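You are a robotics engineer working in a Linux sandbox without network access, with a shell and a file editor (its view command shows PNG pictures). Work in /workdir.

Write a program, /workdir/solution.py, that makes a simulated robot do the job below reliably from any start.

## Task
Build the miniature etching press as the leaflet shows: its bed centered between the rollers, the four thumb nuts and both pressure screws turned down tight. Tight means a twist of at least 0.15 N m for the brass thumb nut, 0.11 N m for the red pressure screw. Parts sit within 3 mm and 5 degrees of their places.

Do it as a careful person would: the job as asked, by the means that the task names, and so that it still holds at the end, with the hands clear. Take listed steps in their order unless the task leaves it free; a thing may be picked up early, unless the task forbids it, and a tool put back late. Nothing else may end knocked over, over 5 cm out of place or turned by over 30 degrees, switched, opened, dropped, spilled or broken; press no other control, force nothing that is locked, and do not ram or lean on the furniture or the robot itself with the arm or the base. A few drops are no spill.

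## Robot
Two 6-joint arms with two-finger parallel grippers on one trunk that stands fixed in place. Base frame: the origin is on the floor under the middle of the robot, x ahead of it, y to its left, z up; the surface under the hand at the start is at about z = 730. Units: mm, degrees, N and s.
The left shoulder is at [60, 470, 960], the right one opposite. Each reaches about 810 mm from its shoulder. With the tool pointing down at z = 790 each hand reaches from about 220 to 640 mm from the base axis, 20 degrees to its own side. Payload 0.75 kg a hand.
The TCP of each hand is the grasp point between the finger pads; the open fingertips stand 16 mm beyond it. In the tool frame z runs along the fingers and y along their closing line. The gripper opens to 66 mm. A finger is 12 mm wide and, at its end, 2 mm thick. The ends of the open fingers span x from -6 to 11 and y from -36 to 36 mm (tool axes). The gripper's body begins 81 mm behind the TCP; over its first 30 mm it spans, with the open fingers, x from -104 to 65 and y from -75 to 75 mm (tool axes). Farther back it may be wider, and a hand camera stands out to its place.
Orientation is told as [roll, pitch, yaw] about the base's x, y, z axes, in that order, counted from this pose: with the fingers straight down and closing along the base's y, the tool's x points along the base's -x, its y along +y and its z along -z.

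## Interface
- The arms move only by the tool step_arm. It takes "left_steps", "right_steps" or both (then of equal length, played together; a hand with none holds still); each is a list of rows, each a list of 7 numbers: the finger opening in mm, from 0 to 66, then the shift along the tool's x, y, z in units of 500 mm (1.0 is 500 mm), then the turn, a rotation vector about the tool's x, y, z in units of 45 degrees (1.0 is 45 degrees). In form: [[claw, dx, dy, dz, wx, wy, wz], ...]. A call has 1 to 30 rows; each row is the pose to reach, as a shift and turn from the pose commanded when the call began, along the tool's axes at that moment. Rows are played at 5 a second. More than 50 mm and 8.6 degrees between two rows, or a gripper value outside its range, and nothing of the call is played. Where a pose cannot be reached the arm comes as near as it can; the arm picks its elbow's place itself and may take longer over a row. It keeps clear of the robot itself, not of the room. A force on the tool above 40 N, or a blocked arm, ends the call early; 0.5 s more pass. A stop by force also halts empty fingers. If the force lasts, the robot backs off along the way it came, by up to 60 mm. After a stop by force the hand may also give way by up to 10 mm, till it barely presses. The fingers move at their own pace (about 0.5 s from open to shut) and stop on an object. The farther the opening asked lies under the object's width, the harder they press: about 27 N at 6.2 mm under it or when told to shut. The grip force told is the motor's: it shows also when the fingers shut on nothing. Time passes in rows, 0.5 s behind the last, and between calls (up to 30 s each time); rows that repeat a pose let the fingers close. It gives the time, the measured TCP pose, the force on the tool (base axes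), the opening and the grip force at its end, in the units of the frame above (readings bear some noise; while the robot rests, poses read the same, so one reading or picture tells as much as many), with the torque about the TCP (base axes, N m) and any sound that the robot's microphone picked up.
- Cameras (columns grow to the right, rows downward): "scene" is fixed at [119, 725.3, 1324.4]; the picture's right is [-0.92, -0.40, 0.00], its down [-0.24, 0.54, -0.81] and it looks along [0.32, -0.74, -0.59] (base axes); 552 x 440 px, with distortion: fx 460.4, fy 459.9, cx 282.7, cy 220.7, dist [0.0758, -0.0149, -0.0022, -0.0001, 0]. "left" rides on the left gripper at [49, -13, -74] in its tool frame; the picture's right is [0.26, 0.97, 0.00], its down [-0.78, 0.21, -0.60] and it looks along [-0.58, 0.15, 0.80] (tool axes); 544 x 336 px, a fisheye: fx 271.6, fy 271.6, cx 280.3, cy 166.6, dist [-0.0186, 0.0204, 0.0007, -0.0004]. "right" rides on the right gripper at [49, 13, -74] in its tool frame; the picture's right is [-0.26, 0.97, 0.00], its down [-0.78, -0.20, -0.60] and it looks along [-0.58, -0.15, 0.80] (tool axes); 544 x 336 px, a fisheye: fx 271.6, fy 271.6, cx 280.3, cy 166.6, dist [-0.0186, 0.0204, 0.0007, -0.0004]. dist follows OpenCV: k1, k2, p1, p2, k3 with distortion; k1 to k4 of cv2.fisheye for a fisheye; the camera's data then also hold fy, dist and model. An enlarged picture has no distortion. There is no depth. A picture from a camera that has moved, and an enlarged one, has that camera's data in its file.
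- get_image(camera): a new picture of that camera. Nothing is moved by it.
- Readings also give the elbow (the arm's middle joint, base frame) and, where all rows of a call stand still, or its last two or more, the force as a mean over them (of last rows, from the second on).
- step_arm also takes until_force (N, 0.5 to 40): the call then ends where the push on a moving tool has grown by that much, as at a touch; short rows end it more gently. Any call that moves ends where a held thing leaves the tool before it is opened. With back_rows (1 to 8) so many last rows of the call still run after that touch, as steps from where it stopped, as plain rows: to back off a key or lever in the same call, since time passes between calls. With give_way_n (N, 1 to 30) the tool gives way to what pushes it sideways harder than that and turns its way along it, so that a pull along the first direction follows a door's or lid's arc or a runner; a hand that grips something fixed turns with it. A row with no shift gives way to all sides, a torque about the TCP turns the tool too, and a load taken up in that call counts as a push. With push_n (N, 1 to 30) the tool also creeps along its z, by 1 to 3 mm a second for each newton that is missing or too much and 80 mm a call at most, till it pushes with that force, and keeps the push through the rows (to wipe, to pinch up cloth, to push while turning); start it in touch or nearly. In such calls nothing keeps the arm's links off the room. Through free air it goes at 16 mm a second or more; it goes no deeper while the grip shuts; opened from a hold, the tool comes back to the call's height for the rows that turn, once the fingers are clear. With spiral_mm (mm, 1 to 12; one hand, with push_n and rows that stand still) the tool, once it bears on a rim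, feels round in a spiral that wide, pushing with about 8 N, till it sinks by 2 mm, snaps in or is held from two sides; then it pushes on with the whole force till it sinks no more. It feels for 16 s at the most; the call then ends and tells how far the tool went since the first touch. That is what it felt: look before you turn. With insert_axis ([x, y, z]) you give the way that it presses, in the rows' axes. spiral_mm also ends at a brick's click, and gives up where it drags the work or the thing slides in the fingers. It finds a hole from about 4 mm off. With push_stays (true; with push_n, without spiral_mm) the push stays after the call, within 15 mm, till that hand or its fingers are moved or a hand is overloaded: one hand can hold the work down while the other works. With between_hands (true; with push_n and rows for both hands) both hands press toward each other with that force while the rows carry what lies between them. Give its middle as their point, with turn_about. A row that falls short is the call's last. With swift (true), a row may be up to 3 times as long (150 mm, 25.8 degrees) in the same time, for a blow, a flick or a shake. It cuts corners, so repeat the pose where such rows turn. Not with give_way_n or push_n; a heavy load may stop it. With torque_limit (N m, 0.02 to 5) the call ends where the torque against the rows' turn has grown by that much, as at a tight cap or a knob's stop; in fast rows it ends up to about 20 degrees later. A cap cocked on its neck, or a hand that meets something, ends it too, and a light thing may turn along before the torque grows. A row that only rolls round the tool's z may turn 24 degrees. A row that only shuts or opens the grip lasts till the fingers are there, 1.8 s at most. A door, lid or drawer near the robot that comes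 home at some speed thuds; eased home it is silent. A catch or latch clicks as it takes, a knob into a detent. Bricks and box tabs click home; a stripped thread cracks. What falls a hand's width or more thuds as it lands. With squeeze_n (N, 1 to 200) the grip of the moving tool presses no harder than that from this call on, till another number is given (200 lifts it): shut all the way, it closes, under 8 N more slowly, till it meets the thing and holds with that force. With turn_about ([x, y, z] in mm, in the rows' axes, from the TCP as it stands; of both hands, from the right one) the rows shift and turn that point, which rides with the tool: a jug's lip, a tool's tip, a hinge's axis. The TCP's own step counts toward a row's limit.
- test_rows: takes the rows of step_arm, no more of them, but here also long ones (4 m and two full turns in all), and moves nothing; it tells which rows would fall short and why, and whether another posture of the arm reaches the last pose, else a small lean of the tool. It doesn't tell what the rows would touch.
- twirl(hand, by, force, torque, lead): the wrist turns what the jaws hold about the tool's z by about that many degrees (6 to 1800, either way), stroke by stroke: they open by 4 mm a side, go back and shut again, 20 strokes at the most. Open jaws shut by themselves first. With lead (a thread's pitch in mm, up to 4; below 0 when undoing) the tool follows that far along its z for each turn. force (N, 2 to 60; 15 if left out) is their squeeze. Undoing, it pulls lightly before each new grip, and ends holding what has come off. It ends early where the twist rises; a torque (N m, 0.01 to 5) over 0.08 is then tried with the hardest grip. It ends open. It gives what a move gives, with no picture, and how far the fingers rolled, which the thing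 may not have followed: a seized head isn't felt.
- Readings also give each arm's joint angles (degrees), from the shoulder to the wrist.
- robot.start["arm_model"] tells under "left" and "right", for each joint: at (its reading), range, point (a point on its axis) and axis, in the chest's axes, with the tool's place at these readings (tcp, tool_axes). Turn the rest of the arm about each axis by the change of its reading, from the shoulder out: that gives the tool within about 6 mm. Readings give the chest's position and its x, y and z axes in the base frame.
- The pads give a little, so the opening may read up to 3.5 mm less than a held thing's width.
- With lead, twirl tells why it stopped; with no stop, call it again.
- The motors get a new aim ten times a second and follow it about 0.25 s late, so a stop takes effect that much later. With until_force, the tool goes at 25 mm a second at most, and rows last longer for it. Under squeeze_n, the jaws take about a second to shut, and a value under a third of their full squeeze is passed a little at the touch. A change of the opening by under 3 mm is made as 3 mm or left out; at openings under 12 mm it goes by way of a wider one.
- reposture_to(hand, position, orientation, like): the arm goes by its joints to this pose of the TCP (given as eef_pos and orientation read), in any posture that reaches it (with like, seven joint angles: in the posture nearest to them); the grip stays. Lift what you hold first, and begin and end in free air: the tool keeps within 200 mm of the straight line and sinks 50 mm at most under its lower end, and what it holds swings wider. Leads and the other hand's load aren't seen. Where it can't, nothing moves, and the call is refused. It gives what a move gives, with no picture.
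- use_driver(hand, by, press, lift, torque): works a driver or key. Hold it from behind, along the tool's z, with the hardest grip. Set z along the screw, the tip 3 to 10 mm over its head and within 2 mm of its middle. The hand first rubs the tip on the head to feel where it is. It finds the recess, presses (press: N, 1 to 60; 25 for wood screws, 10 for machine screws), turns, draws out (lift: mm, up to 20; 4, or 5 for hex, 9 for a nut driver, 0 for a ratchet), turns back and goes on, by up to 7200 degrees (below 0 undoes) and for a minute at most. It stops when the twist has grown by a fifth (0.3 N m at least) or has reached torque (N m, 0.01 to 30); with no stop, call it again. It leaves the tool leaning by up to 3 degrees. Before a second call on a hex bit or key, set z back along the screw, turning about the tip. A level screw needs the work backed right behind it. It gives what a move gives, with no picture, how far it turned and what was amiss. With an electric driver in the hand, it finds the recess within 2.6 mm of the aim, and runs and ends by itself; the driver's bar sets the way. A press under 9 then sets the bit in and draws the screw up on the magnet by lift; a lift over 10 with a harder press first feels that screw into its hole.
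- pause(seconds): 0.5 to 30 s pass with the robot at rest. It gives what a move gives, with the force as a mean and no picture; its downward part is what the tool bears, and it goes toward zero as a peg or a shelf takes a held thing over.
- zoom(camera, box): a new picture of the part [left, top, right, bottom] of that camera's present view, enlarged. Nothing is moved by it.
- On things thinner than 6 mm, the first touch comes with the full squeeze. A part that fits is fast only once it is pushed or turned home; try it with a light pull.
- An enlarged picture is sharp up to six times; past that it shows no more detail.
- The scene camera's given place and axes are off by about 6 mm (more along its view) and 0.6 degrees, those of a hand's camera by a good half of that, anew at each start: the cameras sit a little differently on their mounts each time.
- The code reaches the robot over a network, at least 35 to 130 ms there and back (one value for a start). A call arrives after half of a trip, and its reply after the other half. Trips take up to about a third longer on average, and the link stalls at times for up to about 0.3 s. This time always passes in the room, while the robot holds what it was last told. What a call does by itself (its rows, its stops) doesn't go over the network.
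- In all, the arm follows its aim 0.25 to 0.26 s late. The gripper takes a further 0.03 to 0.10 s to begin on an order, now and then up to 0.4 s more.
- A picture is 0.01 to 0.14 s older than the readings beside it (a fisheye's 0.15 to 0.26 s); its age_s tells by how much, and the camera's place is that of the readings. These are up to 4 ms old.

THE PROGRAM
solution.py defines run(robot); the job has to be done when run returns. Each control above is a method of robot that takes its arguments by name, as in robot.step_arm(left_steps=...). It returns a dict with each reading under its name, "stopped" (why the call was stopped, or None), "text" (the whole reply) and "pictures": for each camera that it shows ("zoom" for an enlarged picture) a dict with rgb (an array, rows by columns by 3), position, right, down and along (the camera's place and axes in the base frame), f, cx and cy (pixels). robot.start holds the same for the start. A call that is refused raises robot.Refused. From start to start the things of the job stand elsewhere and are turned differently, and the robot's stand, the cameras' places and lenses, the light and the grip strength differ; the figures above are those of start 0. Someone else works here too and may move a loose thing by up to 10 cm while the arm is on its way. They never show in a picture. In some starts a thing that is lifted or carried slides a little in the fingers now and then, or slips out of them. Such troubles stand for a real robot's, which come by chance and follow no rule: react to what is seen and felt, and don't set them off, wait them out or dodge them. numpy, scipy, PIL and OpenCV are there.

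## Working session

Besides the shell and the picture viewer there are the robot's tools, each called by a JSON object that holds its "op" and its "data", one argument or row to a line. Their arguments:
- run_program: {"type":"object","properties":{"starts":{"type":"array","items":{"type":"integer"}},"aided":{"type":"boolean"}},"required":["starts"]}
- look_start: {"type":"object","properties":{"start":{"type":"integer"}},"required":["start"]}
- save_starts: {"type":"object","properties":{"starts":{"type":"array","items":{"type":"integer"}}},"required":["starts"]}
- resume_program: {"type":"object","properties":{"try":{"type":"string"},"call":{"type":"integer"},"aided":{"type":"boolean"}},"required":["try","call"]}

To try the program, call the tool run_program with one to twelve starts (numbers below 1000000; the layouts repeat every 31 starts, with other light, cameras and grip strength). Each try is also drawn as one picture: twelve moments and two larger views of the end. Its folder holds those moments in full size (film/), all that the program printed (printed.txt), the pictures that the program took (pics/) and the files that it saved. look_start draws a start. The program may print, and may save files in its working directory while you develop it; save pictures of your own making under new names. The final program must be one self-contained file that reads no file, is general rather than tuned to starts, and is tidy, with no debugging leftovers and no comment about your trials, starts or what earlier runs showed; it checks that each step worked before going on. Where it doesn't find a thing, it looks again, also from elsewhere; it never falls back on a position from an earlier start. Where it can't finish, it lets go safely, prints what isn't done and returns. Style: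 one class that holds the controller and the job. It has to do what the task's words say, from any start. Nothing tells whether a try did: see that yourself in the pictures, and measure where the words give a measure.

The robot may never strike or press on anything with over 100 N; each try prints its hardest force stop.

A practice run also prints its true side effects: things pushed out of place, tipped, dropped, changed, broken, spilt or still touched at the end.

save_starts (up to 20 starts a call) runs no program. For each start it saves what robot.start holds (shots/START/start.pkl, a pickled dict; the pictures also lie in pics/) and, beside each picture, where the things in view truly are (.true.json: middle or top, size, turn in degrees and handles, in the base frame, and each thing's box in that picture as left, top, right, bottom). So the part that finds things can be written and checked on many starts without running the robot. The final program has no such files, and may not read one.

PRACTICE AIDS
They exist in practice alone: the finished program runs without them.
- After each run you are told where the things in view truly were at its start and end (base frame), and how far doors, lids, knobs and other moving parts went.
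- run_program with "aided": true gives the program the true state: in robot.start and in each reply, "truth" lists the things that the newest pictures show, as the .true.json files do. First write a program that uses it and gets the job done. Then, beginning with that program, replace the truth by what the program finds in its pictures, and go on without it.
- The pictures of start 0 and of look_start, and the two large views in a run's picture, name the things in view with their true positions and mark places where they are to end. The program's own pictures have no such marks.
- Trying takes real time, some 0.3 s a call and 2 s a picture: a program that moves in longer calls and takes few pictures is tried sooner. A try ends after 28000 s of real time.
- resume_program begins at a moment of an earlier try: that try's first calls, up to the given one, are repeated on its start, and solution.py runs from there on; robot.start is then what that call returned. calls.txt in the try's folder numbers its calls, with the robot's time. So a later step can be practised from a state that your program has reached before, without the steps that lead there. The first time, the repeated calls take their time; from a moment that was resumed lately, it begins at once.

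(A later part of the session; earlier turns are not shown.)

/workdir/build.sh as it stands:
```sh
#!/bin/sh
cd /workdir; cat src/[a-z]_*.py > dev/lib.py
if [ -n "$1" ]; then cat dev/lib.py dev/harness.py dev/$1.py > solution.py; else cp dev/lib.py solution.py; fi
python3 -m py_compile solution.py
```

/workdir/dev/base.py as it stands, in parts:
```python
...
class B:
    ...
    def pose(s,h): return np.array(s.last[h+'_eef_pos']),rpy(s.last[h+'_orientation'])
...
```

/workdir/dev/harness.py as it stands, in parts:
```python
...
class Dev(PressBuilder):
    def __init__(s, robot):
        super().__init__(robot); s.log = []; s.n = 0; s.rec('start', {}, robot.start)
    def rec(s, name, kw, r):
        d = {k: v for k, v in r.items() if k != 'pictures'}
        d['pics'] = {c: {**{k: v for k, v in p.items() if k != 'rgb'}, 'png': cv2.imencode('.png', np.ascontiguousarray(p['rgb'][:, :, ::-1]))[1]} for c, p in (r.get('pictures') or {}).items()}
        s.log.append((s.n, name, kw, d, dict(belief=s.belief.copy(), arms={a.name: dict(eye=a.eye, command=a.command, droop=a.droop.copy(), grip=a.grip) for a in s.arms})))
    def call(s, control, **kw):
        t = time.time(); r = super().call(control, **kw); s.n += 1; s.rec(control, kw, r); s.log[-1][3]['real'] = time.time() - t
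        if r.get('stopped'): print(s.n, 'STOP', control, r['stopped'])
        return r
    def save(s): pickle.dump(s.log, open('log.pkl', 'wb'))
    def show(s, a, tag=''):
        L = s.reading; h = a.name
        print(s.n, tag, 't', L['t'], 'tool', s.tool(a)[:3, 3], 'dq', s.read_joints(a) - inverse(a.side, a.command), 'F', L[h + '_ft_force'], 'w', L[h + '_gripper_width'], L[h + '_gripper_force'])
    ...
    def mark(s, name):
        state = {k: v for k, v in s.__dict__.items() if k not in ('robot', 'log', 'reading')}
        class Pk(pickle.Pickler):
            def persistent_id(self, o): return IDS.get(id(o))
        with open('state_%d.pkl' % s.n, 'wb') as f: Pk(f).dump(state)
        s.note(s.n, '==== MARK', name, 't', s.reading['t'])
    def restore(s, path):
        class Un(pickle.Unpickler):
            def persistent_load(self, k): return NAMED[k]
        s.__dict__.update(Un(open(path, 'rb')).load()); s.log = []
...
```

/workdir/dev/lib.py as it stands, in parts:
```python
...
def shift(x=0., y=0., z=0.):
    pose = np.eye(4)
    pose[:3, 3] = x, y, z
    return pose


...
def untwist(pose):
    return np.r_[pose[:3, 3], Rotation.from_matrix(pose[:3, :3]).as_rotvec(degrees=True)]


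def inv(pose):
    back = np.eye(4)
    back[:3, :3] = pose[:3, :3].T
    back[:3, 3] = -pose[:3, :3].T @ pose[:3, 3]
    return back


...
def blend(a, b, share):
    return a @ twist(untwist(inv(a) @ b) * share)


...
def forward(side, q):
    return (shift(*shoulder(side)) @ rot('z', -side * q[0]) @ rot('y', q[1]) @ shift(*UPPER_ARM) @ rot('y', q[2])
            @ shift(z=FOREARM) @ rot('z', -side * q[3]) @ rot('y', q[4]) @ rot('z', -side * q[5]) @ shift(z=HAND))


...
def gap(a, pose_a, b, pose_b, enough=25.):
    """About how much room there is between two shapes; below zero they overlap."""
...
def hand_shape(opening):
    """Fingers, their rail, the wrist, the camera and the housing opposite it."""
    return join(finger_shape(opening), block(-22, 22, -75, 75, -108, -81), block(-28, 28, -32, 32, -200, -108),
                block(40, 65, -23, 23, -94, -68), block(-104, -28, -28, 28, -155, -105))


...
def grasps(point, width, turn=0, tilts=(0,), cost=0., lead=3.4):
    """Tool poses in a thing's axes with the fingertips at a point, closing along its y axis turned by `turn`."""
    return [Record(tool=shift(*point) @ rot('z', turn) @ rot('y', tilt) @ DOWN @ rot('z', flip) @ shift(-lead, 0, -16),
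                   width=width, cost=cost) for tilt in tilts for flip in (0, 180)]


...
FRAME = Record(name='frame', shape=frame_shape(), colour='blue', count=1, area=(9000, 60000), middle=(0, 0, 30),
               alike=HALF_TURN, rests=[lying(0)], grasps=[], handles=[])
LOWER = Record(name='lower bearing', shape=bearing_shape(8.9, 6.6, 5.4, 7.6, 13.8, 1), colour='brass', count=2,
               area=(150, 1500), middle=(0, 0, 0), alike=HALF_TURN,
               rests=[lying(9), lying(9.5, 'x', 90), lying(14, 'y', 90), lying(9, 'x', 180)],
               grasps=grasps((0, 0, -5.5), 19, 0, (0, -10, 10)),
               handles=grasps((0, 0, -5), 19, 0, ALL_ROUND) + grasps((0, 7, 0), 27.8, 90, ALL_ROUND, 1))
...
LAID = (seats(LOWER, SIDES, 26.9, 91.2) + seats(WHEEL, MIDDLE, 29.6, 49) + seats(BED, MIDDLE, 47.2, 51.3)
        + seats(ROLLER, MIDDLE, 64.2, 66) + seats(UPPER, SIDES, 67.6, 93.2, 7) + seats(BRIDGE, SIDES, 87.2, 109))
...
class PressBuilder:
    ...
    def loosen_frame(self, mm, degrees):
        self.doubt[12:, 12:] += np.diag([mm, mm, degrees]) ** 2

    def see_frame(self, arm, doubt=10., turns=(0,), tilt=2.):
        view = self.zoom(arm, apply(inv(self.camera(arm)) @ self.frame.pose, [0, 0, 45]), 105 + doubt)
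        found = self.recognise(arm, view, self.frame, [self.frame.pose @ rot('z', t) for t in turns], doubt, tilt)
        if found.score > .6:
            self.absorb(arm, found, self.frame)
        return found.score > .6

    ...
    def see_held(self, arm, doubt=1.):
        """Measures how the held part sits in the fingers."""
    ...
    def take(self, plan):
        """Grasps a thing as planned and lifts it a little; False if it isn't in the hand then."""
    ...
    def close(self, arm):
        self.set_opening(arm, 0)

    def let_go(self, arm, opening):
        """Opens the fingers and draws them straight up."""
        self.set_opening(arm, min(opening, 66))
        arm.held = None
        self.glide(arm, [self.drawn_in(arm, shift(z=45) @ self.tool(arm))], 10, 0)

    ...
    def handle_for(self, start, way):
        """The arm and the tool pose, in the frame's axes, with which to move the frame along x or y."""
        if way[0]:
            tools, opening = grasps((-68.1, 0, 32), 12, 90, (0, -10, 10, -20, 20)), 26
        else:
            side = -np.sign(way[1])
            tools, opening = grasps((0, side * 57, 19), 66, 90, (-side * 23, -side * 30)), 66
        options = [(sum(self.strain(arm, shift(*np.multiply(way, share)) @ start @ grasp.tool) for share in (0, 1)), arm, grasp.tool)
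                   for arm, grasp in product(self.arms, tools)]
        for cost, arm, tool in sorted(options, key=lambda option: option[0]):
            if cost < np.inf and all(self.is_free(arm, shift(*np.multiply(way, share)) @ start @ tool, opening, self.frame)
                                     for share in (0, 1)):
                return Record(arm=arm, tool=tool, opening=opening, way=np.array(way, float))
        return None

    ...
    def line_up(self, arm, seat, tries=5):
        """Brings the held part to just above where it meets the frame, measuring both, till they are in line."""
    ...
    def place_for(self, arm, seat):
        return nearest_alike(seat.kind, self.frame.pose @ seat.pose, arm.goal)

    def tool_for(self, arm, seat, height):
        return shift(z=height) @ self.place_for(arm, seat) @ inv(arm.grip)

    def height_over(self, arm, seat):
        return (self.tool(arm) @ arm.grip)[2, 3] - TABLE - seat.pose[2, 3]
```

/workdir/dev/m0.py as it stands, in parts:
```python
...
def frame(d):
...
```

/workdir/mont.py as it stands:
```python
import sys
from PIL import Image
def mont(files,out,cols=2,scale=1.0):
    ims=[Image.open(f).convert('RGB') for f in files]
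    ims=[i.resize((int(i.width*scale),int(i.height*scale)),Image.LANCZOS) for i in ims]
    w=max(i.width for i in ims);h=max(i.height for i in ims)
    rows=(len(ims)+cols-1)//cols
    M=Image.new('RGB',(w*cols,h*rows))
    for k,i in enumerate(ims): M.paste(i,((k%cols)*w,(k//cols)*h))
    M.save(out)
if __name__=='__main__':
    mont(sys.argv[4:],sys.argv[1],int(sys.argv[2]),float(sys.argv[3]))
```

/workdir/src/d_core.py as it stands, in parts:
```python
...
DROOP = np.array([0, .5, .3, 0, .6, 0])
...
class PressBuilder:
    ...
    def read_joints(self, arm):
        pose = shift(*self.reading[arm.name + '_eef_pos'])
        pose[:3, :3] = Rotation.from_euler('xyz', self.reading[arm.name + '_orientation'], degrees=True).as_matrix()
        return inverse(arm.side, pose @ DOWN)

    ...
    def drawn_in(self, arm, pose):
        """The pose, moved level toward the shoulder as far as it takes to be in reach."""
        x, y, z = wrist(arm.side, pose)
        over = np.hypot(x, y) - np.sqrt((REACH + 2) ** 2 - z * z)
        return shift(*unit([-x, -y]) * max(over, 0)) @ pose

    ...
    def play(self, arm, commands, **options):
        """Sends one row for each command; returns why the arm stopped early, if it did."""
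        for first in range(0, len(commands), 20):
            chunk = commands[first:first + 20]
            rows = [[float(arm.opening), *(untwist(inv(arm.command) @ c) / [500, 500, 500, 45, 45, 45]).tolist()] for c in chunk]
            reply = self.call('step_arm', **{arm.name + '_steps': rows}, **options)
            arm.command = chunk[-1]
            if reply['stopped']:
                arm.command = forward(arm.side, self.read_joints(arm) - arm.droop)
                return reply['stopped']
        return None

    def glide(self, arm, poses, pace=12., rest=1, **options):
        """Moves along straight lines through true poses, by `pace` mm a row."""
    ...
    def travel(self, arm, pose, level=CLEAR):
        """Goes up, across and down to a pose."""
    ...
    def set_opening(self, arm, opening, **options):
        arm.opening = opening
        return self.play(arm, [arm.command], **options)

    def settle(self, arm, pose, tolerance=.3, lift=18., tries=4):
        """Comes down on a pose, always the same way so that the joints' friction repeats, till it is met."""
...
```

View /workdir/runs/012_start5/film.png

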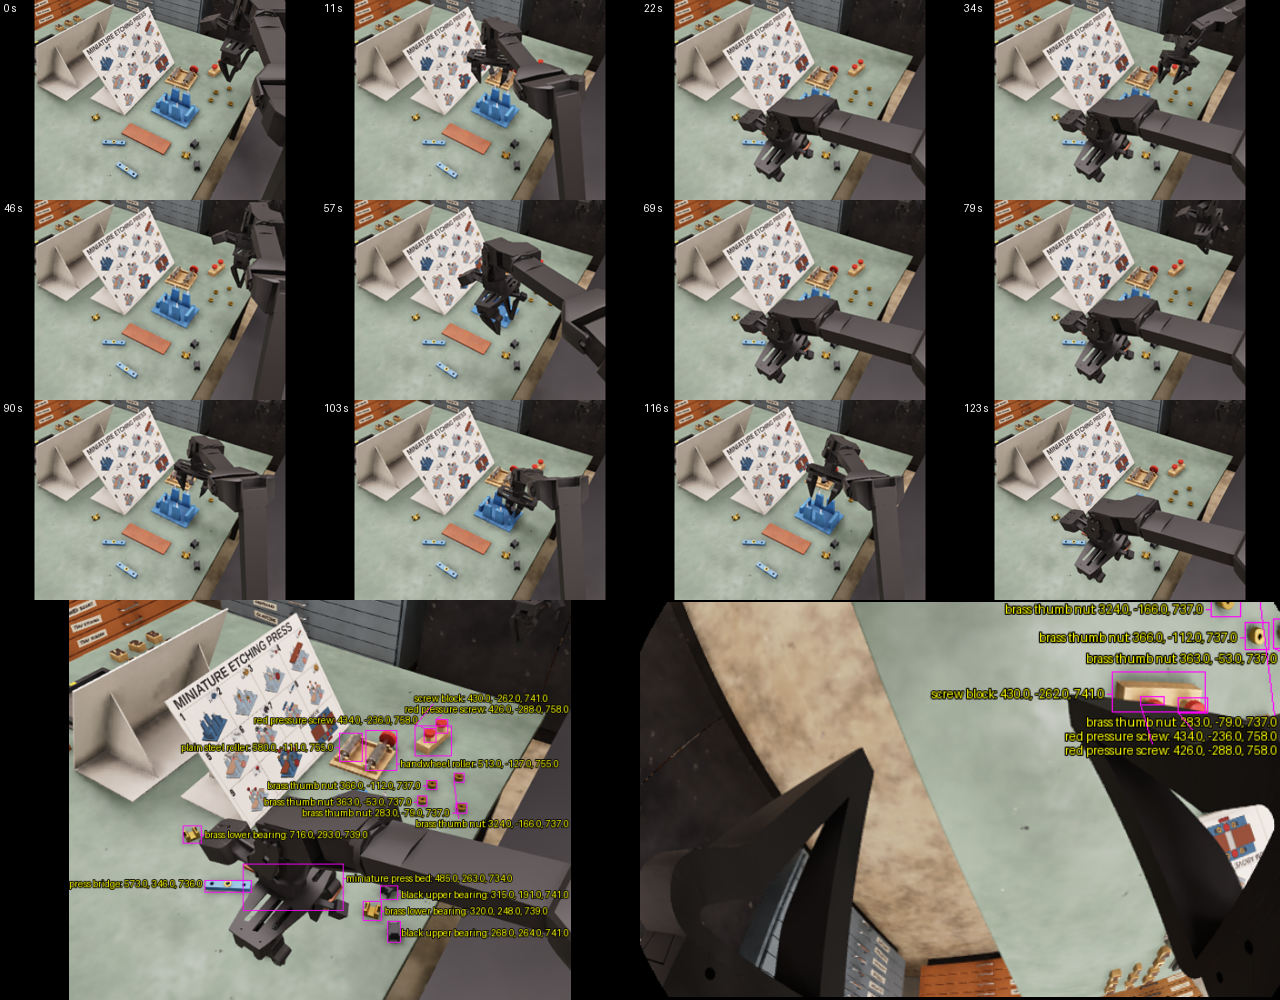

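```bash
cd /workdir && python3 - <<'E'
p='src/d_core.py';t=open(p).read()
t=t.replace("""                arm.command = forward(arm.side, self.read_joints(arm) - arm.droop)
                return reply['stopped']""","""                arm.command, arm.droop = forward(arm.side, self.read_joints(arm) - DROOP), DROOP
                return reply['stopped']""")
open(p,'w').write(t)
E
cat > dev/x5.py <<'E'
def run(robot):
    s=Dev(robot); s.restore('/workdir/runs/012_start5/state_95.pkl')
    try:
        leg=s.handle_for(s.frame.pose,np.array([-146.,0])); arm=leg.arm
        arm.opening = leg.opening
        s.travel(arm, s.drawn_in(arm, shift(z=110) @ s.frame.pose @ leg.tool))
        s.see_frame(arm, 15)
        tool = s.frame.pose @ leg.tool
        s.settle(arm, shift(z=25) @ tool, 1.5, tries=2)
        s.glide(arm, [tool], 8); s.close(arm); s.show(arm,'closed')
        c0=arm.command
        for z in (5,10,15,20,25,15):
            s.play(arm,[shift(z=z)@c0]*2); s.show(arm,'up%d'%z)
        c=shift(z=15)@c0
        for k in range(1,20):
            lag=(s.tool(arm)-tool)[1,3]
            c=shift(-12,-.6*lag)@c
            st=s.play(arm,[blend(arm.command,c,.5),c]); s.show(arm,'cmd %s'%c[:3,3])
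            if st or s.tool(arm)[0,3]<tool[0,3]-146: break
        arm.droop=DROOP
        s.glide(arm,[s.tool(arm)],15); s.show(arm,'relax')
        moved=(s.tool(arm)-tool)[:2,3]
        s.set_opening(arm,26); s.glide(arm,[shift(z=110)@s.tool(arm)],15)
        s.belief[12:14] += moved
        s.frame.pose = shift(*moved) @ s.frame.pose
        s.loosen_frame(20, 15)
        print(s.see_frame(arm, 20, range(-24, 25, 6)), s.belief[12:])
        s.mark('towed')
    finally: s.save()
E
./build.sh x5
```

```text
(no output)
```

{"op": "resume_program", "data": {
  "try": "012_start5",
  "call": 95
}}

```text
start 5: the program crashed; ended at 88 s after 0 calls; force stops 0; side effects: none; picture: runs/013_start5/film.png
truly, at the start (base frame, mm): handwheel roller middle [513.0, -127.0, 755.0], turned -85.0 degrees; miniature press bed middle [485.0, 263.0, 734.0], turned -87.0 degrees; plain steel roller middle [580.0, -111.0, 755.0], turned -85.0 degrees; brass lower bearing middle [320.0, 248.0, 739.0], turned -75.0 degrees; black upper bearing middle [315.0, 191.0, 741.0], turned 168.0 degrees; press bridge middle [462.0, 406.0, 736.0], turned -91.0 degrees; brass lower bearing middle [716.0, 293.0, 739.0], turned -24.0 degrees; black upper bearing middle [268.0, 264.0, 741.0], turned 30.0 degrees; press bridge middle [573.0, 346.0, 736.0], turned 120.0 degrees; brass thumb nut middle [363.0, -53.0, 737.0], turned -129.0 degrees; brass thumb nut middle [283.0, -79.0, 737.0], turned -77.0 degrees; red pressure screw middle [434.0, -236.0, 758.0], turned -99.0 degrees; brass thumb nut middle [324.0, -166.0, 737.0], turned -5.0 degrees; brass thumb nut middle [366.0, -112.0, 737.0], turned -97.0 degrees; red pressure screw middle [426.0, -288.0,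 758.0], turned -99.0 degrees; screw block middle [430.0, -262.0, 741.0], turned -99.0 degrees
truly, at the end (base frame, mm): handwheel roller middle [513.0, -127.0, 755.0], turned -85.0 degrees; miniature press bed middle [485.0, 263.0, 734.0], turned -87.0 degrees; plain steel roller middle [580.0, -111.0, 755.0], turned -85.0 degrees; brass lower bearing middle [320.0, 248.0, 739.0], turned -75.0 degrees; black upper bearing middle [315.0, 191.0, 741.0], turned 168.0 degrees; brass lower bearing middle [716.0, 293.0, 739.0], turned -24.0 degrees; black upper bearing middle [268.0, 264.0, 741.0], turned 30.0 degrees; press bridge middle [573.0, 346.0, 736.0], turned 120.0 degrees; brass thumb nut middle [363.0, -53.0, 737.0], turned -129.0 degrees; brass thumb nut middle [283.0, -79.0, 737.0], turned -77.0 degrees; red pressure screw middle [434.0, -236.0, 758.0], turned -99.0 degrees; brass thumb nut middle [324.0, -166.0, 737.0], turned -5.0 degrees; brass thumb nut middle [366.0, -112.0, 737.0], turned -97.0 degrees; red pressure screw middle [426.0, -288.0, 758.0], turned -99.0 degrees; screw block middle [430.0, -262.0, 741.0], turned -99.0 degrees; miniature press frame middle [465.0, 80.0, 782.0], turned -90.0 degrees
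Traceback (most recent call last):
  File "solution.py", line 1171, in run
    s=Dev(robot); s.restore('/workdir/runs/012_start5/state_95.pkl')
  File "solution.py", line 1116, in __init__
    super().__init__(robot); s.log = []; s.n = 0; s.rec('start', {}, robot.start)
    ~~~~~~~~~~~~~~~~^^^^^^^
  File "solution.py", line 572, in __init__
    droop=DROOP, command=None, lens=make_view(robot.start['pictures'][name]), table=None)
                                              ~~~~~~~~~~~~~~~~~~~~~~~^^^^^^
KeyError: 'left'
```

```bash
cd /workdir && python3 - <<'E'
p='dev/harness.py';t=open(p).read()
t=t.replace("""    def __init__(s, robot):
        super().__init__(robot); s.log = []; s.n = 0; s.rec('start', {}, robot.start)""","""    def __init__(s, robot, path=None):
        if path: s.robot = robot; s.reading = robot.start; s.restore('/workdir/runs/%s.pkl' % path)
        else: super().__init__(robot); s.log = []; s.n = 0
        s.rec('start', {}, robot.start)""")
t=t.replace("s.n += 1; s.rec(control, kw, r)","s.n += 1; s.rec(control, kw, r)")
open(p,'w').write(t)
E
sed -i "s#s=Dev(robot); s.restore('/workdir/runs/012_start5/state_95.pkl')#s=Dev(robot,'012_start5/state_95')#" dev/x5.py; ./build.sh x5; sed -n '90,100p' runs/012_start5/calls.txt | cut -c1-200
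```

```text
90 82.7 s get_image
91 83.9 s reposture_to
92 84.9 s step_arm
93 85.0 s get_image
94 87.4 s reposture_to
95 88.4 s step_arm
96 90.3 s reposture_to
97 91.4 s step_arm
98 91.5 s zoom
99 94.9 s step_arm
100 97.1 s step_arm
```

{"op": "resume_program", "data": {
  "try": "012_start5",
  "call": 95
}}

```text
start 5: the program ran to its end; ended at 126 s after 32 calls; force stops 0; side effects: none; picture: runs/014_start5/film.png
truly, at the start (base frame, mm): handwheel roller middle [513.0, -127.0, 755.0], turned -85.0 degrees; miniature press bed middle [485.0, 263.0, 734.0], turned -87.0 degrees; plain steel roller middle [580.0, -111.0, 755.0], turned -85.0 degrees; brass lower bearing middle [320.0, 248.0, 739.0], turned -75.0 degrees; black upper bearing middle [315.0, 191.0, 741.0], turned 168.0 degrees; press bridge middle [462.0, 406.0, 736.0], turned -91.0 degrees; brass lower bearing middle [716.0, 293.0, 739.0], turned -24.0 degrees; black upper bearing middle [268.0, 264.0, 741.0], turned 30.0 degrees; press bridge middle [573.0, 346.0, 736.0], turned 120.0 degrees; brass thumb nut middle [363.0, -53.0, 737.0], turned -129.0 degrees; brass thumb nut middle [283.0, -79.0, 737.0], turned -77.0 degrees; red pressure screw middle [434.0, -236.0, 758.0], turned -99.0 degrees; brass thumb nut middle [324.0, -166.0, 737.0], turned -5.0 degrees; brass thumb nut middle [366.0, -112.0, 737.0], turned -97.0 degrees; red pressure screw middle [426.0, -288.0, 758.0], turned -99.0 degrees; screw block middle [430.0, -262.0, 741.0], turned -99.0 degrees
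truly, at the end (base frame, mm): handwheel roller middle [513.0, -127.0, 755.0], turned -85.0 degrees; miniature press bed middle [485.0, 263.0, 734.0], turned -87.0 degrees; plain steel roller middle [580.0, -111.0, 755.0], turned -85.0 degrees; brass lower bearing middle [320.0, 248.0, 739.0], turned -75.0 degrees; black upper bearing middle [315.0, 191.0, 741.0], turned 168.0 degrees; press bridge middle [462.0, 406.0, 736.0], turned -91.0 degrees; brass lower bearing middle [716.0, 293.0, 739.0], turned -24.0 degrees; black upper bearing middle [268.0, 264.0, 741.0], turned 30.0 degrees; press bridge middle [573.0, 346.0, 736.0], turned 120.0 degrees; brass thumb nut middle [363.0, -53.0, 737.0], turned -129.0 degrees; brass thumb nut middle [283.0, -79.0, 737.0], turned -77.0 degrees; red pressure screw middle [434.0, -236.0, 758.0], turned -99.0 degrees; brass thumb nut middle [324.0, -166.0, 737.0], turned -5.0 degrees; brass thumb nut middle [366.0, -112.0, 737.0], turned -97.0 degrees; red pressure screw middle [426.0, -288.0, 758.0], turned -99.0 degrees; miniature press frame middle [310.0, 84.0, 782.0], turned -88.0 degrees
.8
107 up25 t 104.7 tool [394.24  76.18 779.61] dq [-0.33  3.03  0.44 -0.49 -1.02 -0.61] F [9.5, -6.9, -15.4] w 11.9 32.6
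108 up15 t 105.7 tool [394.33  76.09 779.51] dq [-0.33  2.12  0.08 -0.48  0.25 -0.62] F [8.3, -9.0, -5.6] w 11.9 32.9
109 cmd [383.79  67.51 798.87] t 106.7 tool [394.09  76.17 779.69] dq [-1.42  2.5  -0.67 -0.67 -0.43 -1.41] F [15.9, -11.7, -8.6] w 11.9 32.7
110 cmd [371.79  65.4  798.87] t 107.7 tool [388.23  77.93 779.78] dq [-2.14  2.55 -0.74 -0.99 -0.5  -1.26] F [18.1, -10.5, -9.3] w 11.9 32.9
111 cmd [359.79  62.23 798.87] t 108.9 tool [380.86  79.29 779.97] dq [-2.79  2.38 -0.4  -1.29 -0.61 -1.24] F [19.3, -11.0, -8.8] w 11.9 32.6
112 cmd [347.79  58.25 798.87] t 109.9 tool [372.77  78.76 779.98] dq [-3.39  2.3  -0.2  -1.33 -0.61 -0.91] F [17.0, -6.5, -9.6] w 11.9 32.9
113 cmd [335.79  54.59 798.87] t 111.0 tool [364.57  77.62 780.18] dq [-3.93  2.27 -0.17 -1.36 -0.5  -0.72] F [16.3, -4.9, -6.1] w 11.9 32.9
114 cmd [323.79  51.61 798.87] t 112.0 tool [356.17  76.4  780.48] dq [-4.34  2.23 -0.12 -1.58 -0.5  -0.5 ] F [17.5, -4.8, -7.7] w 11.9 32.9
115 cmd [311.79  49.37 798.87] t 113.0 tool [345.25  74.46 780.48] dq [-4.5   2.22 -0.06 -1.61 -0.43 -0.42] F [17.7, -4.4, -11.2] w 11.9 32.7
116 cmd [299.79  48.29 798.87] t 114.0 tool [333.34  71.91 780.99] dq [-4.49  2.2  -0.09 -1.52 -0.43 -0.35] F [16.5, -4.4, -7.2] w 12.2 32.9
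117 cmd [287.79  48.73 798.87] t 115.0 tool [321.13  70.57 780.99] dq [-4.4   2.24 -0.11 -1.54 -0.56 -0.32] F [17.1, -6.3, -9.1] w 11.9 33.1
118 cmd [275.79  49.99 798.87] t 116.0 tool [308.12  69.72 781.39] dq [-4.23  2.29 -0.25 -1.52 -0.45 -0.35] F [16.6, -5.2, -7.3] w 11.9 33.0
119 cmd [263.79  51.75 798.87] t 117.0 tool [295.92  70.46 781.39] dq [-4.2   2.25 -0.1  -1.56 -0.67 -0.47] F [17.0, -5.9, -8.1] w 12.2 33.9
120 cmd [251.79  53.07 798.87] t 118.1 tool [281.58  70.31 781.9 ] dq [-3.95  2.19 -0.05 -1.47 -0.5  -0.46] F [17.3, -6.9, -7.5] w 11.9 32.8
121 cmd [239.79  54.48 798.87] t 119.1 tool [269.56  70.86 782.31] dq [-4.    2.19 -0.09 -1.32 -0.4  -0.69] F [15.3, -5.4, -9.1] w 11.9 33.0
122 cmd [227.79  55.56 798.87] t 120.1 tool [258.43  70.92 782.41] dq [-4.07  2.26 -0.2  -1.4  -0.37 -0.69] F [14.8, -6.3, -10.3] w 11.9 33.4
123 cmd [215.79  56.6  798.87] t 121.1 tool [245.09  71.68 782.92] dq [-3.91  2.05  0.13 -1.49 -0.5  -0.57] F [15.4, -5.9, -8.7] w 12.2 32.6
124 relax t 122.5 tool [241.17  71.37 782.62] dq [0.41 0.43 0.51 0.21 0.63 0.28] F [-1.2, 1.5, 3.6] w 11.9 32.8
True [309.64  79.59   2.23]
```

```bash
cd /workdir && head -8 runs/014_start5/printed.txt; ls runs/014_start5/*.pkl; tail -3 runs/014_start5/calls.txt
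cat > dev/x6.py <<'E'
def run(robot):
    s=Dev(robot,'014_start5/state_127')
    try:
        leg=s.handle_for(s.frame.pose,np.array([0,-50.])); arm=leg.arm
        print(arm.name,untwist(leg.tool))
        arm.opening = leg.opening
        s.travel(arm, s.drawn_in(arm, shift(z=110) @ s.frame.pose @ leg.tool))
        s.see_frame(arm, 15)
        tool = s.frame.pose @ leg.tool
        s.settle(arm, shift(z=25) @ tool, 1.5, tries=2)
        s.glide(arm, [tool], 8); s.show(arm,'down')
        c=arm.command
        for k in range(1,20):
            lag=(s.tool(arm)-tool)[:3,3]
            c=shift(-.6*lag[0],-10,-.4*lag[2])@c
            st=s.play(arm,[blend(arm.command,c,.5),c]); s.show(arm,'cmd %s'%c[:3,3])
            if st or s.tool(arm)[1,3]<tool[1,3]-52: break
        arm.droop=DROOP
        moved=(s.tool(arm)-tool)[:2,3]
        s.glide(arm,[shift(y=5)@s.tool(arm)],15); s.show(arm,'relax')
        s.glide(arm,[shift(z=110)@s.tool(arm)],15)
        s.belief[12:14] += moved
        s.frame.pose = shift(*moved) @ s.frame.pose
        s.loosen_frame(20, 15)
        print(s.see_frame(arm, 20, range(-24, 25, 6)), s.belief[12:])
        s.mark('shoved')
    finally: s.save()
E
./build.sh x6
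```

```text
102 closed t 99.6 tool [396.46  71.4  779.09] dq [-0.28  0.66 -0.22 -0.17  0.57  0.08] F [2.4, -0.7, 7.4] w 11.9 33.0
103 up5 t 100.6 tool [396.46  71.5  779.09] dq [-0.29  1.15 -0.1  -0.17 -0.05  0.08] F [3.8, -3.0, 3.1] w 11.9 32.5
104 up10 t 101.6 tool [396.35  71.49 779.2 ] dq [-0.31  1.66 -0.05 -0.08 -0.55  0.01] F [5.9, -5.3, -2.8] w 11.9 32.7
105 up15 t 102.6 tool [396.26  71.59 779.2 ] dq [-0.31  2.12  0.13 -0.09 -1.19  0.02] F [6.6, -7.7, -8.2] w 11.9 33.1
106 up20 t 103.7 tool [395.34  74.19 779.3 ] dq [-0.31  2.64  0.19 -0.39 -0.95 -0.44] F [8.1, -6.1, -12.3] w 11.9 32.8
107 up25 t 104.7 tool [394.24  76.18 779.61] dq [-0.33  3.03  0.44 -0.49 -1.02 -0.61] F [9.5, -6.9, -15.4] w 11.9 32.6
108 up15 t 105.7 tool [394.33  76.09 779.51] dq [-0.33  2.12  0.08 -0.48  0.25 -0.62] F [8.3, -9.0, -5.6] w 11.9 32.9
109 cmd [383.79  67.51 798.87] t 106.7 tool [394.09  76.17 779.69] dq [-1.42  2.5  -0.67 -0.67 -0.43 -1.41] F [15.9, -11.7, -8.6] w 11.9 32.7
runs/014_start5/log.pkl
runs/014_start5/state_127.pkl
125 123.5 s step_arm
126 125.9 s step_arm
127 126.0 s zoom
```

{"op": "resume_program", "data": {
  "try": "014_start5",
  "call": 127
}}

```text
start 5: the program ran to its end; ended at 140 s after 11 calls; force stops 4, the hardest at 50 N; side effects: none; picture: runs/015_start5/film.png
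truly, at the start (base frame, mm): handwheel roller middle [513.0, -127.0, 755.0], turned -85.0 degrees; miniature press bed middle [485.0, 263.0, 734.0], turned -87.0 degrees; plain steel roller middle [580.0, -111.0, 755.0], turned -85.0 degrees; brass lower bearing middle [320.0, 248.0, 739.0], turned -75.0 degrees; black upper bearing middle [315.0, 191.0, 741.0], turned 168.0 degrees; press bridge middle [462.0, 406.0, 736.0], turned -91.0 degrees; brass lower bearing middle [716.0, 293.0, 739.0], turned -24.0 degrees; black upper bearing middle [268.0, 264.0, 741.0], turned 30.0 degrees; press bridge middle [573.0, 346.0, 736.0], turned 120.0 degrees; brass thumb nut middle [363.0, -53.0, 737.0], turned -129.0 degrees; brass thumb nut middle [283.0, -79.0, 737.0], turned -77.0 degrees; red pressure screw middle [434.0, -236.0, 758.0], turned -99.0 degrees; brass thumb nut middle [324.0, -166.0, 737.0], turned -5.0 degrees; brass thumb nut middle [366.0, -112.0, 737.0], turned -97.0 degrees; red pressure screw middle [426.0, -288.0, 758.0], turned -99.0 degrees; screw block middle [430.0, -262.0, 741.0], turned -99.0 degrees
truly, at the end (base frame, mm): handwheel roller middle [513.0, -127.0, 755.0], turned -85.0 degrees; miniature press bed middle [485.0, 263.0, 734.0], turned -87.0 degrees; plain steel roller middle [580.0, -111.0, 755.0], turned -85.0 degrees; brass lower bearing middle [320.0, 248.0, 739.0], turned -75.0 degrees; black upper bearing middle [315.0, 191.0, 741.0], turned 168.0 degrees; press bridge middle [462.0, 406.0, 736.0], turned -91.0 degrees; brass lower bearing middle [716.0, 293.0, 739.0], turned -24.0 degrees; black upper bearing middle [268.0, 264.0, 741.0], turned 30.0 degrees; press bridge middle [573.0, 346.0, 736.0], turned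 120.0 degrees; brass thumb nut middle [363.0, -53.0, 737.0], turned -129.0 degrees; brass thumb nut middle [283.0, -79.0, 737.0], turned -77.0 degrees; red pressure screw middle [434.0, -236.0, 758.0], turned -99.0 degrees; brass thumb nut middle [324.0, -166.0, 737.0], turned -5.0 degrees; brass thumb nut middle [366.0, -112.0, 737.0], turned -97.0 degrees; red pressure screw middle [426.0, -288.0, 758.0], turned -99.0 degrees; miniature press frame middle [310.0, 84.0, 782.0], turned -88.0 degrees
left [  -0.     47.62   32.4  -114.64 -114.64  -23.32]
132 STOP step_arm stopped in row 10 (left hand): the force on the tool passed its limit at 49 N (the readings are from after the stop); the commanded pose is now the measured one
133 STOP step_arm stopped in row 6 (left hand): the force on the tool passed its limit at 49 N (the readings are from after the stop); the commanded pose is now the measured one
134 STOP step_arm stopped in row 6 (left hand): the force on the tool passed its limit at 50 N (the readings are from after the stop); the commanded pose is now the measured one
134 down t 135.5 tool [309.87 122.38 844.06] dq [ 0.   0.5  0.3  0.   0.6 -0. ] F [2.2, -3.1, 1.4] w 66.1 0.5
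135 STOP step_arm stopped in row 2 (left hand): the force on the tool passed its limit at 46 N (the readings are from after the stop); the commanded pose is now the measured one
135 cmd [311.81 110.93 815.08] t 136.8 tool [309.86 122.18 843.96] dq [ 0.   0.5  0.3  0.   0.6 -0. ] F [2.6, -5.8, 1.7] w 66.1 0.8
136 relax t 137.8 tool [308.49 124.46 841.05] dq [ 0.29  1.06 -0.11  0.12  0.5   0.11] F [3.8, -8.8, -1.8] w 65.8 0.0
True [309.52  80.53   2.36]
```

```bash
cd /workdir && sed -i 's/(-side \* 23, -side \* 30)/(side * 23, side * 30)/' src/f_plan.py && ./build.sh x6 && python3 - <<'E'
exec(open('dev/lib.py').read())
np.set_printoptions(precision=1,suppress=True)
for side in (1,-1):
  for g in grasps((0, side * 57, 19), 66, 90, (side * 10,side * 15,side * 23, side * 30)):
    print(side,g.tool[:3,3],g.tool[:3,2],g.tool[:3,0],gap(hand_shape(66),g.tool,FRAME.shape,np.eye(4)))
for g in grasps((-68.1, 0, 32), 12, 90, (0, -10, 10, -20, 20)):
    print(g.tool[:3,3],g.tool[:3,2],g.tool[:3,0],gap(hand_shape(26),g.tool,FRAME.shape,np.eye(4)))
E
```

```text
1 [ 0.  63.1 34.2] [-0.  -0.2 -1. ] [-0.  -1.   0.2] -2.3958816335326247
1 [ 0.  56.4 35.3] [-0.  -0.2 -1. ] [-0.   1.  -0.2] -3.5094608245940435
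1 [ 0.  64.4 33.6] [-0.  -0.3 -1. ] [-0.  -1.   0.3] 0.9052141219791388
1 [ 0.  57.9 35.3] [-0.  -0.3 -1. ] [-0.   1.  -0.3] 0.8003058197414434
1 [ 0.  66.4 32.4] [-0.  -0.4 -0.9] [-0.  -0.9  0.4] 4.397475732737789
1 [ 0.  60.1 35.1] [-0.  -0.4 -0.9] [-0.   0.9 -0.4] 4.489526218083043
1 [ 0.  67.9 31.2] [-0.  -0.5 -0.9] [-0.  -0.9  0.5] 4.669872981077802
1 [ 0.  62.1 34.6] [-0.  -0.5 -0.9] [-0.   0.9 -0.5] 4.756475521456245
-1 [  0.  -56.4  35.3] [ 0.   0.2 -1. ] [-0.  -1.  -0.2] -3.5094608245940364
-1 [  0.  -63.1  34.2] [ 0.   0.2 -1. ] [-0.   1.   0.2] -2.3958816335326247
-1 [ -0.  -57.9  35.3] [ 0.   0.3 -1. ] [-0.  -1.  -0.3] 0.8003058197414648
-1 [ -0.  -64.4  33.6] [ 0.   0.3 -1. ] [-0.   1.   0.3] 0.9052141219791423
-1 [ -0.  -60.1  35.1] [ 0.   0.4 -0.9] [-0.  -0.9 -0.4] 4.489526218083043
-1 [ -0.  -66.4  32.4] [ 0.   0.4 -0.9] [-0.   0.9  0.4] 4.397475732737789
-1 [ -0.  -62.1  34.6] [ 0.   0.5 -0.9] [-0.  -0.9 -0.5] 4.756475521456252
-1 [ -0.  -67.9  31.2] [ 0.   0.5 -0.9] [-0.   0.9  0.5] 4.669872981077802
[-68.1   3.4  48. ] [ 0.  0. -1.] [-0. -1. -0.] 7.1499999999999915
[-68.1  -3.4  48. ] [ 0.  0. -1.] [-0.  1.  0.] 7.1499999999999915
[-68.1   0.6  48.3] [ 0.   0.2 -1. ] [-0.  -1.  -0.2] 2.817327310336955
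[-68.1  -6.1  47.2] [ 0.   0.2 -1. ] [-0.   1.   0.2] -0.6516328638201578
[-68.1   6.1  47.2] [-0.  -0.2 -1. ] [-0.  -1.   0.2] -0.8658474847464213
[-68.1  -0.6  48.3] [-0.  -0.2 -1. ] [-0.   1.  -0.2] 2.8173273103369603
[-68.1  -2.3  48.2] [ 0.   0.3 -0.9] [-0.  -0.9 -0.3] -4.660027566391939
[-68.1  -8.7  45.9] [ 0.   0.3 -0.9] [-0.   0.9  0.3] -4.941935352627709
[-68.1   8.7  45.9] [-0.  -0.3 -0.9] [-0.  -0.9  0.3] -4.941935352627695
[-68.1   2.3  48.2] [-0.  -0.3 -0.9] [-0.   0.9 -0.3] -4.660027566391925
```

{"op": "resume_program", "data": {
  "try": "014_start5",
  "call": 127
}}

```text
start 5: the program ran to its end; ended at 149 s after 18 calls; force stops 0; side effects: none; picture: runs/016_start5/film.png
truly, at the start (base frame, mm): handwheel roller middle [513.0, -127.0, 755.0], turned -85.0 degrees; miniature press bed middle [485.0, 263.0, 734.0], turned -87.0 degrees; plain steel roller middle [580.0, -111.0, 755.0], turned -85.0 degrees; brass lower bearing middle [320.0, 248.0, 739.0], turned -75.0 degrees; black upper bearing middle [315.0, 191.0, 741.0], turned 168.0 degrees; press bridge middle [462.0, 406.0, 736.0], turned -91.0 degrees; brass lower bearing middle [716.0, 293.0, 739.0], turned -24.0 degrees; black upper bearing middle [268.0, 264.0, 741.0], turned 30.0 degrees; press bridge middle [573.0, 346.0, 736.0], turned 120.0 degrees; brass thumb nut middle [363.0, -53.0, 737.0], turned -129.0 degrees; brass thumb nut middle [283.0, -79.0, 737.0], turned -77.0 degrees; red pressure screw middle [434.0, -236.0, 758.0], turned -99.0 degrees; brass thumb nut middle [324.0, -166.0, 737.0], turned -5.0 degrees; brass thumb nut middle [366.0, -112.0, 737.0], turned -97.0 degrees; red pressure screw middle [426.0, -288.0, 758.0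], turned -99.0 degrees; screw block middle [430.0, -262.0, 741.0], turned -99.0 degrees
truly, at the end (base frame, mm): handwheel roller middle [513.0, -127.0, 755.0], turned -85.0 degrees; miniature press bed middle [485.0, 263.0, 734.0], turned -87.0 degrees; plain steel roller middle [580.0, -111.0, 755.0], turned -85.0 degrees; brass lower bearing middle [320.0, 248.0, 739.0], turned -75.0 degrees; black upper bearing middle [315.0, 191.0, 741.0], turned 168.0 degrees; press bridge middle [462.0, 406.0, 736.0], turned -91.0 degrees; brass lower bearing middle [716.0, 293.0, 739.0], turned -24.0 degrees; black upper bearing middle [268.0, 264.0, 741.0], turned 30.0 degrees; press bridge middle [573.0, 346.0, 736.0], turned 120.0 degrees; brass thumb nut middle [363.0, -53.0, 737.0], turned -129.0 degrees; brass thumb nut middle [283.0, -79.0, 737.0], turned -77.0 degrees; red pressure screw middle [434.0, -236.0, 758.0], turned -99.0 degrees; brass thumb nut middle [324.0, -166.0, 737.0], turned -5.0 degrees; brass thumb nut middle [366.0, -112.0, 737.0], turned -97.0 degrees; red pressure screw middle [426.0, -288.0, 758.0], turned -99.0 degrees; miniature press frame middle [315.0, 34.0, 782.0], turned -86.0 degrees
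left [  0.    60.12  35.06 114.64 114.64 -23.32]
134 down t 136.8 tool [307.36 140.49 763.49] dq [-0.21  0.46  0.1   0.75  0.11 -0.81] F [0.0, -0.8, 2.9] w 65.8 0.0
135 cmd [307.19 129.56 766.86] t 137.9 tool [306.23 137.2  761.17] dq [-0.63  0.36  1.05  0.81 -0.07 -1.37] F [-3.9, 6.9, 2.8] w 65.8 0.1
136 cmd [308.32 119.56 768.42] t 138.9 tool [311.2  137.15 759.64] dq [-1.82  0.39  1.54 -0.66  0.22 -1.02] F [-6.0, 15.0, 5.0] w 65.8 0.1
137 cmd [306.48 109.56 770.59] t 139.9 tool [314.07 135.29 759.93] dq [-2.88  0.34  1.94 -1.61  0.38 -0.45] F [-5.5, 21.6, 7.1] w 65.8 0.1
138 cmd [302.92  99.56 772.64] t 140.9 tool [313.25 128.31 760.12] dq [-3.33  0.51  2.   -1.67  0.45  0.08] F [-3.6, 20.4, 5.8] w 65.8 0.1
139 cmd [299.85  89.56 774.61] t 141.9 tool [310.43 119.42 760.21] dq [-3.36  0.67  2.15 -1.43  0.41  0.16] F [-5.0, 22.6, 9.1] w 65.8 0.1
140 cmd [298.47  79.56 776.55] t 142.9 tool [307.2  110.03 760.41] dq [-3.2   0.77  2.31 -1.2   0.65  0.16] F [-6.0, 23.0, 4.4] w 65.8 0.1
141 cmd [299.03  69.56 778.41] t 143.9 tool [306.67  99.05 762.32] dq [-2.86  0.7   2.26 -1.6   0.82  0.78] F [-5.1, 21.6, 4.0] w 65.8 0.1
142 cmd [299.9   59.56 779.5 ] t 144.9 tool [308.36  88.78 762.72] dq [-2.88  0.81  2.14 -1.32  0.93  0.33] F [-6.2, 19.8, 2.8] w 65.8 0.1
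143 relax t 146.3 tool [307.27  91.77 760.01] dq [ 0.36  0.97  0.12 -0.01  0.12  0.1 ] F [2.7, -3.9, -1.8] w 65.8 0.0
True [314.95  30.48   3.44]
```

```bash
cd /workdir && ls runs/016_start5/*.pkl && cat > dev/x7.py <<'E'
def run(robot):
    s=Dev(robot,'016_start5/state_145')
    try:
        seat=LAID[0]
        t=time.time()
        plans=[s.plan(th,LOWER.grasps,[(0,s.frame.pose@seat.pose)],s.arms) for th in s.things if th.kind is LOWER]
        print([p and p.cost for p in plans],time.time()-t)
        plan=min((p for p in plans if p),key=lambda p:p.cost); arm=plan.arm
        print('take',s.take(plan)); s.show(arm); s.mark('taken')
        arm.goal=plan.goal
        s.travel(arm,s.tool_for(arm,seat,seat.entry+25))
        print(s.see_frame(arm,10), s.see_held(arm))
        print(s.line_up(arm,seat)); s.mark('lined')
        for h in (seat.entry-1,seat.entry-5,seat.entry-10,40,25,10,0,-4):
            s.glide(arm,[s.tool_for(arm,seat,h)],3)
            print(h,'miss',untwist(inv(s.place_for(arm,seat))@s.tool(arm)@arm.grip)); s.show(arm)
            s.see_frame(arm,2); s.see_held(arm)
            if s.height_over(arm,seat)>h+6: break
        s.let_go(arm,26); s.glide(arm,[shift(z=50)@s.tool(arm)]); s.see_frame(arm,5)
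        s.mark('in')
    finally: s.save()
E
./build.sh x7
```

```text
runs/016_start5/log.pkl
runs/016_start5/state_145.pkl
```

{"op": "resume_program", "data": {
  "try": "016_start5",
  "call": 145
}}

```text
start 5: the program crashed; ended at 154 s after 4 calls; force stops 0; side effects: none; picture: runs/017_start5/film.png
truly, at the start (base frame, mm): handwheel roller middle [513.0, -127.0, 755.0], turned -85.0 degrees; miniature press bed middle [485.0, 263.0, 734.0], turned -87.0 degrees; plain steel roller middle [580.0, -111.0, 755.0], turned -85.0 degrees; brass lower bearing middle [320.0, 248.0, 739.0], turned -75.0 degrees; black upper bearing middle [315.0, 191.0, 741.0], turned 168.0 degrees; press bridge middle [462.0, 406.0, 736.0], turned -91.0 degrees; brass lower bearing middle [716.0, 293.0, 739.0], turned -24.0 degrees; black upper bearing middle [268.0, 264.0, 741.0], turned 30.0 degrees; press bridge middle [573.0, 346.0, 736.0], turned 120.0 degrees; brass thumb nut middle [363.0, -53.0, 737.0], turned -129.0 degrees; brass thumb nut middle [283.0, -79.0, 737.0], turned -77.0 degrees; red pressure screw middle [434.0, -236.0, 758.0], turned -99.0 degrees; brass thumb nut middle [324.0, -166.0, 737.0], turned -5.0 degrees; brass thumb nut middle [366.0, -112.0, 737.0], turned -97.0 degrees; red pressure screw middle [426.0, -288.0, 758.0], turned -99.0 degrees; screw block middle [430.0, -262.0, 741.0], turned -99.0 degrees
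truly, at the end (base frame, mm): handwheel roller middle [513.0, -127.0, 755.0], turned -85.0 degrees; miniature press bed middle [485.0, 263.0, 734.0], turned -87.0 degrees; plain steel roller middle [580.0, -111.0, 755.0], turned -85.0 degrees; brass lower bearing middle [291.0, 296.0, 739.0], turned -69.0 degrees; black upper bearing middle [315.0, 191.0, 741.0], turned 168.0 degrees; press bridge middle [462.0, 406.0, 736.0], turned -91.0 degrees; brass lower bearing middle [716.0, 293.0, 739.0], turned -24.0 degrees; black upper bearing middle [268.0, 264.0, 741.0], turned 30.0 degrees; press bridge middle [573.0, 346.0, 736.0], turned 120.0 degrees; brass thumb nut middle [363.0, -53.0, 737.0], turned -129.0 degrees; brass thumb nut middle [283.0, -79.0, 737.0], turned -77.0 degrees; red pressure screw middle [434.0, -236.0, 758.0], turned -99.0 degrees; brass thumb nut middle [324.0, -166.0, 737.0], turned -5.0 degrees; brass thumb nut middle [366.0, -112.0, 737.0], turned -97.0 degrees; red pressure screw middle [426.0, -288.0, 758.0], turned -99.0 degrees; miniature press frame middle [315.0, 34.0, 782.0], turned -86.0 degrees
[np.float64(0.04091265420835408), None] 0.0447535514831543
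take False
149  t 154.0 tool [322.82 242.64 821.22] dq [ 0.4   0.61 -0.35  0.07  0.22 -0.07] F [0.8, -1.2, 3.4] w 32.8 0.1
Traceback (most recent call last):
  File "solution.py", line 1182, in run
    s.travel(arm,s.tool_for(arm,seat,seat.entry+25))
                 ~~~~~~~~~~^^^^^^^^^^^^^^^^^^^^^^^^
  File "solution.py", line 1105, in tool_for
    return shift(z=height) @ self.place_for(arm, seat) @ inv(arm.grip)
                                                         ~~~^^^^^^^^^^
  File "solution.py", line 47, in inv
    back[:3, :3] = pose[:3, :3].T
                   ~~~~^^^^^^^^
TypeError: 'NoneType' object is not subscriptable
```

```bash
cd /workdir && R=runs/012_start5 && grep -n 'roller\|bridge' $R/notes.txt | grep -v absorb | cut -c1-150; python3 mont.py pics/a.png 4 0.6 $(grep 'roller\|bridge\|handwheel\|plain' $R/notes.txt | grep ' s0' | awk -v R=$R '{printf "%s/v%04d.jpg ",R,$1}')
```

```text
11:47 bridge s0.86 n185 b0.01 i1.00 c0.85 a961 [553.43 335.87 738.  ]
21:57 bridge s0.95 n261 b0.00 i0.99 c0.89 a1485 [457.2  403.61 738.  ]
25:68 roller re s0.84 n82 b0.01 i0.94 c0.67 a12176 [ 541.26 -114.67  730.  ]
45:bridge [565.81 341.41 738.  ] 30
50:bridge [463.77 401.7  738.  ] -1
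52:roller rest [ 538.48 -120.48  730.  ] 95
53:handwheel roller [ 505.68 -127.21  755.  ] 9
54:plain roller [ 517.51 -122.2   755.  ] 3
```

```bash
cd /workdir && R=runs/012_start5 && grep ' s0\.' $R/notes.txt | cut -c1-100; ls $R/v00[4-9]*.jpg | tr '\n' ' '; python3 mont.py pics/a.png 4 0.6 $R/v0047.jpg $R/v0057.jpg $R/v0068.jpg $R/v0069.jpg $R/v0070.jpg $R/v0076.jpg $R/v0078.jpg $R/v0085.jpg
```

```text
44 bed s0.76 n273 b0.02 i1.00 c0.87 a9084 [461.08 261.72 734.  ]
47 bridge s0.86 n185 b0.01 i1.00 c0.85 a961 [553.43 335.87 738.  ]
48 lower bea s0.82 n407 b0.00 i0.99 c0.99 a727 [319.44 248.91 739.  ]
49 upper bea s0.85 n249 b0.07 i0.98 c0.59 a565 [268.44 270.33 741.  ]
50 upper bea s0.84 n244 b0.15 i1.00 c0.64 a542 [316.48 194.75 741.  ]
51 thumb nut s0.62 n104 b0.00 i0.92 c0.99 a403 [283.17 -81.1  737.  ]
57 bridge s0.95 n261 b0.00 i0.99 c0.89 a1485 [457.2  403.61 738.  ]
58 lower bea s0.77 n298 b0.00 i0.98 c0.98 a874 [714.81 292.1  739.  ]
68 roller re s0.84 n82 b0.01 i0.94 c0.67 a12176 [ 541.26 -114.67  730.  ]
70 handwheel s0.64 n57 b0.00 i0.99 c0.43 a1943 [ 505.53 -133.08  755.  ]
76 plain rol s0.83 n100 b0.04 i1.00 c0.58 a1792 [ 521.59 -120.37  755.  ]
78 thumb nut s0.57 n149 b0.00 i0.90 c1.00 a472 [ 370.66 -119.84  737.  ]
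79 thumb nut s0.55 n149 b0.00 i0.90 c1.00 a457 [367.89 -60.28 737.  ]
84 screw blo s0.76 n259 b0.01 i1.00 c0.41 a2412 [ 421.77 -260.25  730.  ]
85 pressure  s0.63 n170 b0.00 i0.96 c0.86 a770 [ 428.76 -291.05  758.  ]
86 pressure  s0.63 n235 b0.00 i0.97 c0.89 a726 [ 436.33 -238.97  758.  ]
87 thumb nut s0.63 n209 b0.00 i0.92 c0.96 a400 [ 326.96 -169.43  737.  ]
runs/012_start5/v0044.jpg runs/012_start5/v0047.jpg runs/012_start5/v0048.jpg runs/012_start5/v0049.jpg runs/012_start5/v0050.jpg runs/012_start5/v0051.jpg runs/012_start5/v0057.jpg runs/012_start5/v0058.jpg runs/012_start5/v0068.jpg runs/012_start5/v0070.jpg runs/012_start5/v0076.jpg runs/012_start5/v0078.jpg runs/012_start5/v0079.jpg runs/012_start5/v0084.jpg runs/012_start5/v0085.jpg runs/012_start5/v0086.jpg runs/012_start5/v0087.jpg runs/012_start5/v0098.jpg Traceback (most recent call last):
  File "/workdir/mont.py", line 12, in <module>
    mont(sys.argv[4:],sys.argv[1],int(sys.argv[2]),float(sys.argv[3]))
    ~~~~^^^^^^^^^^^^^^^^^^^^^^^^^^^^^^^^^^^^^^^^^^^^^^^^^^^^^^^^^^^^^^
  File "/workdir/mont.py", line 4, in mont
    ims=[Image.open(f).convert('RGB') for f in files]
         ~~~~~~~~~~^^^
    fp = builtins.open(filename, "rb")
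FileNotFoundError: [Errno 2] No such file or directory: 'runs/012_start5/v0069.jpg'
```

```bash
cd /workdir && R=runs/012_start5 && python3 mont.py pics/a.png 4 0.6 $R/v0047.jpg $R/v0057.jpg $R/v0068.jpg $R/v0050.jpg $R/v0070.jpg $R/v0076.jpg $R/v0078.jpg $R/v0085.jpg
```

```text
(no output)
```

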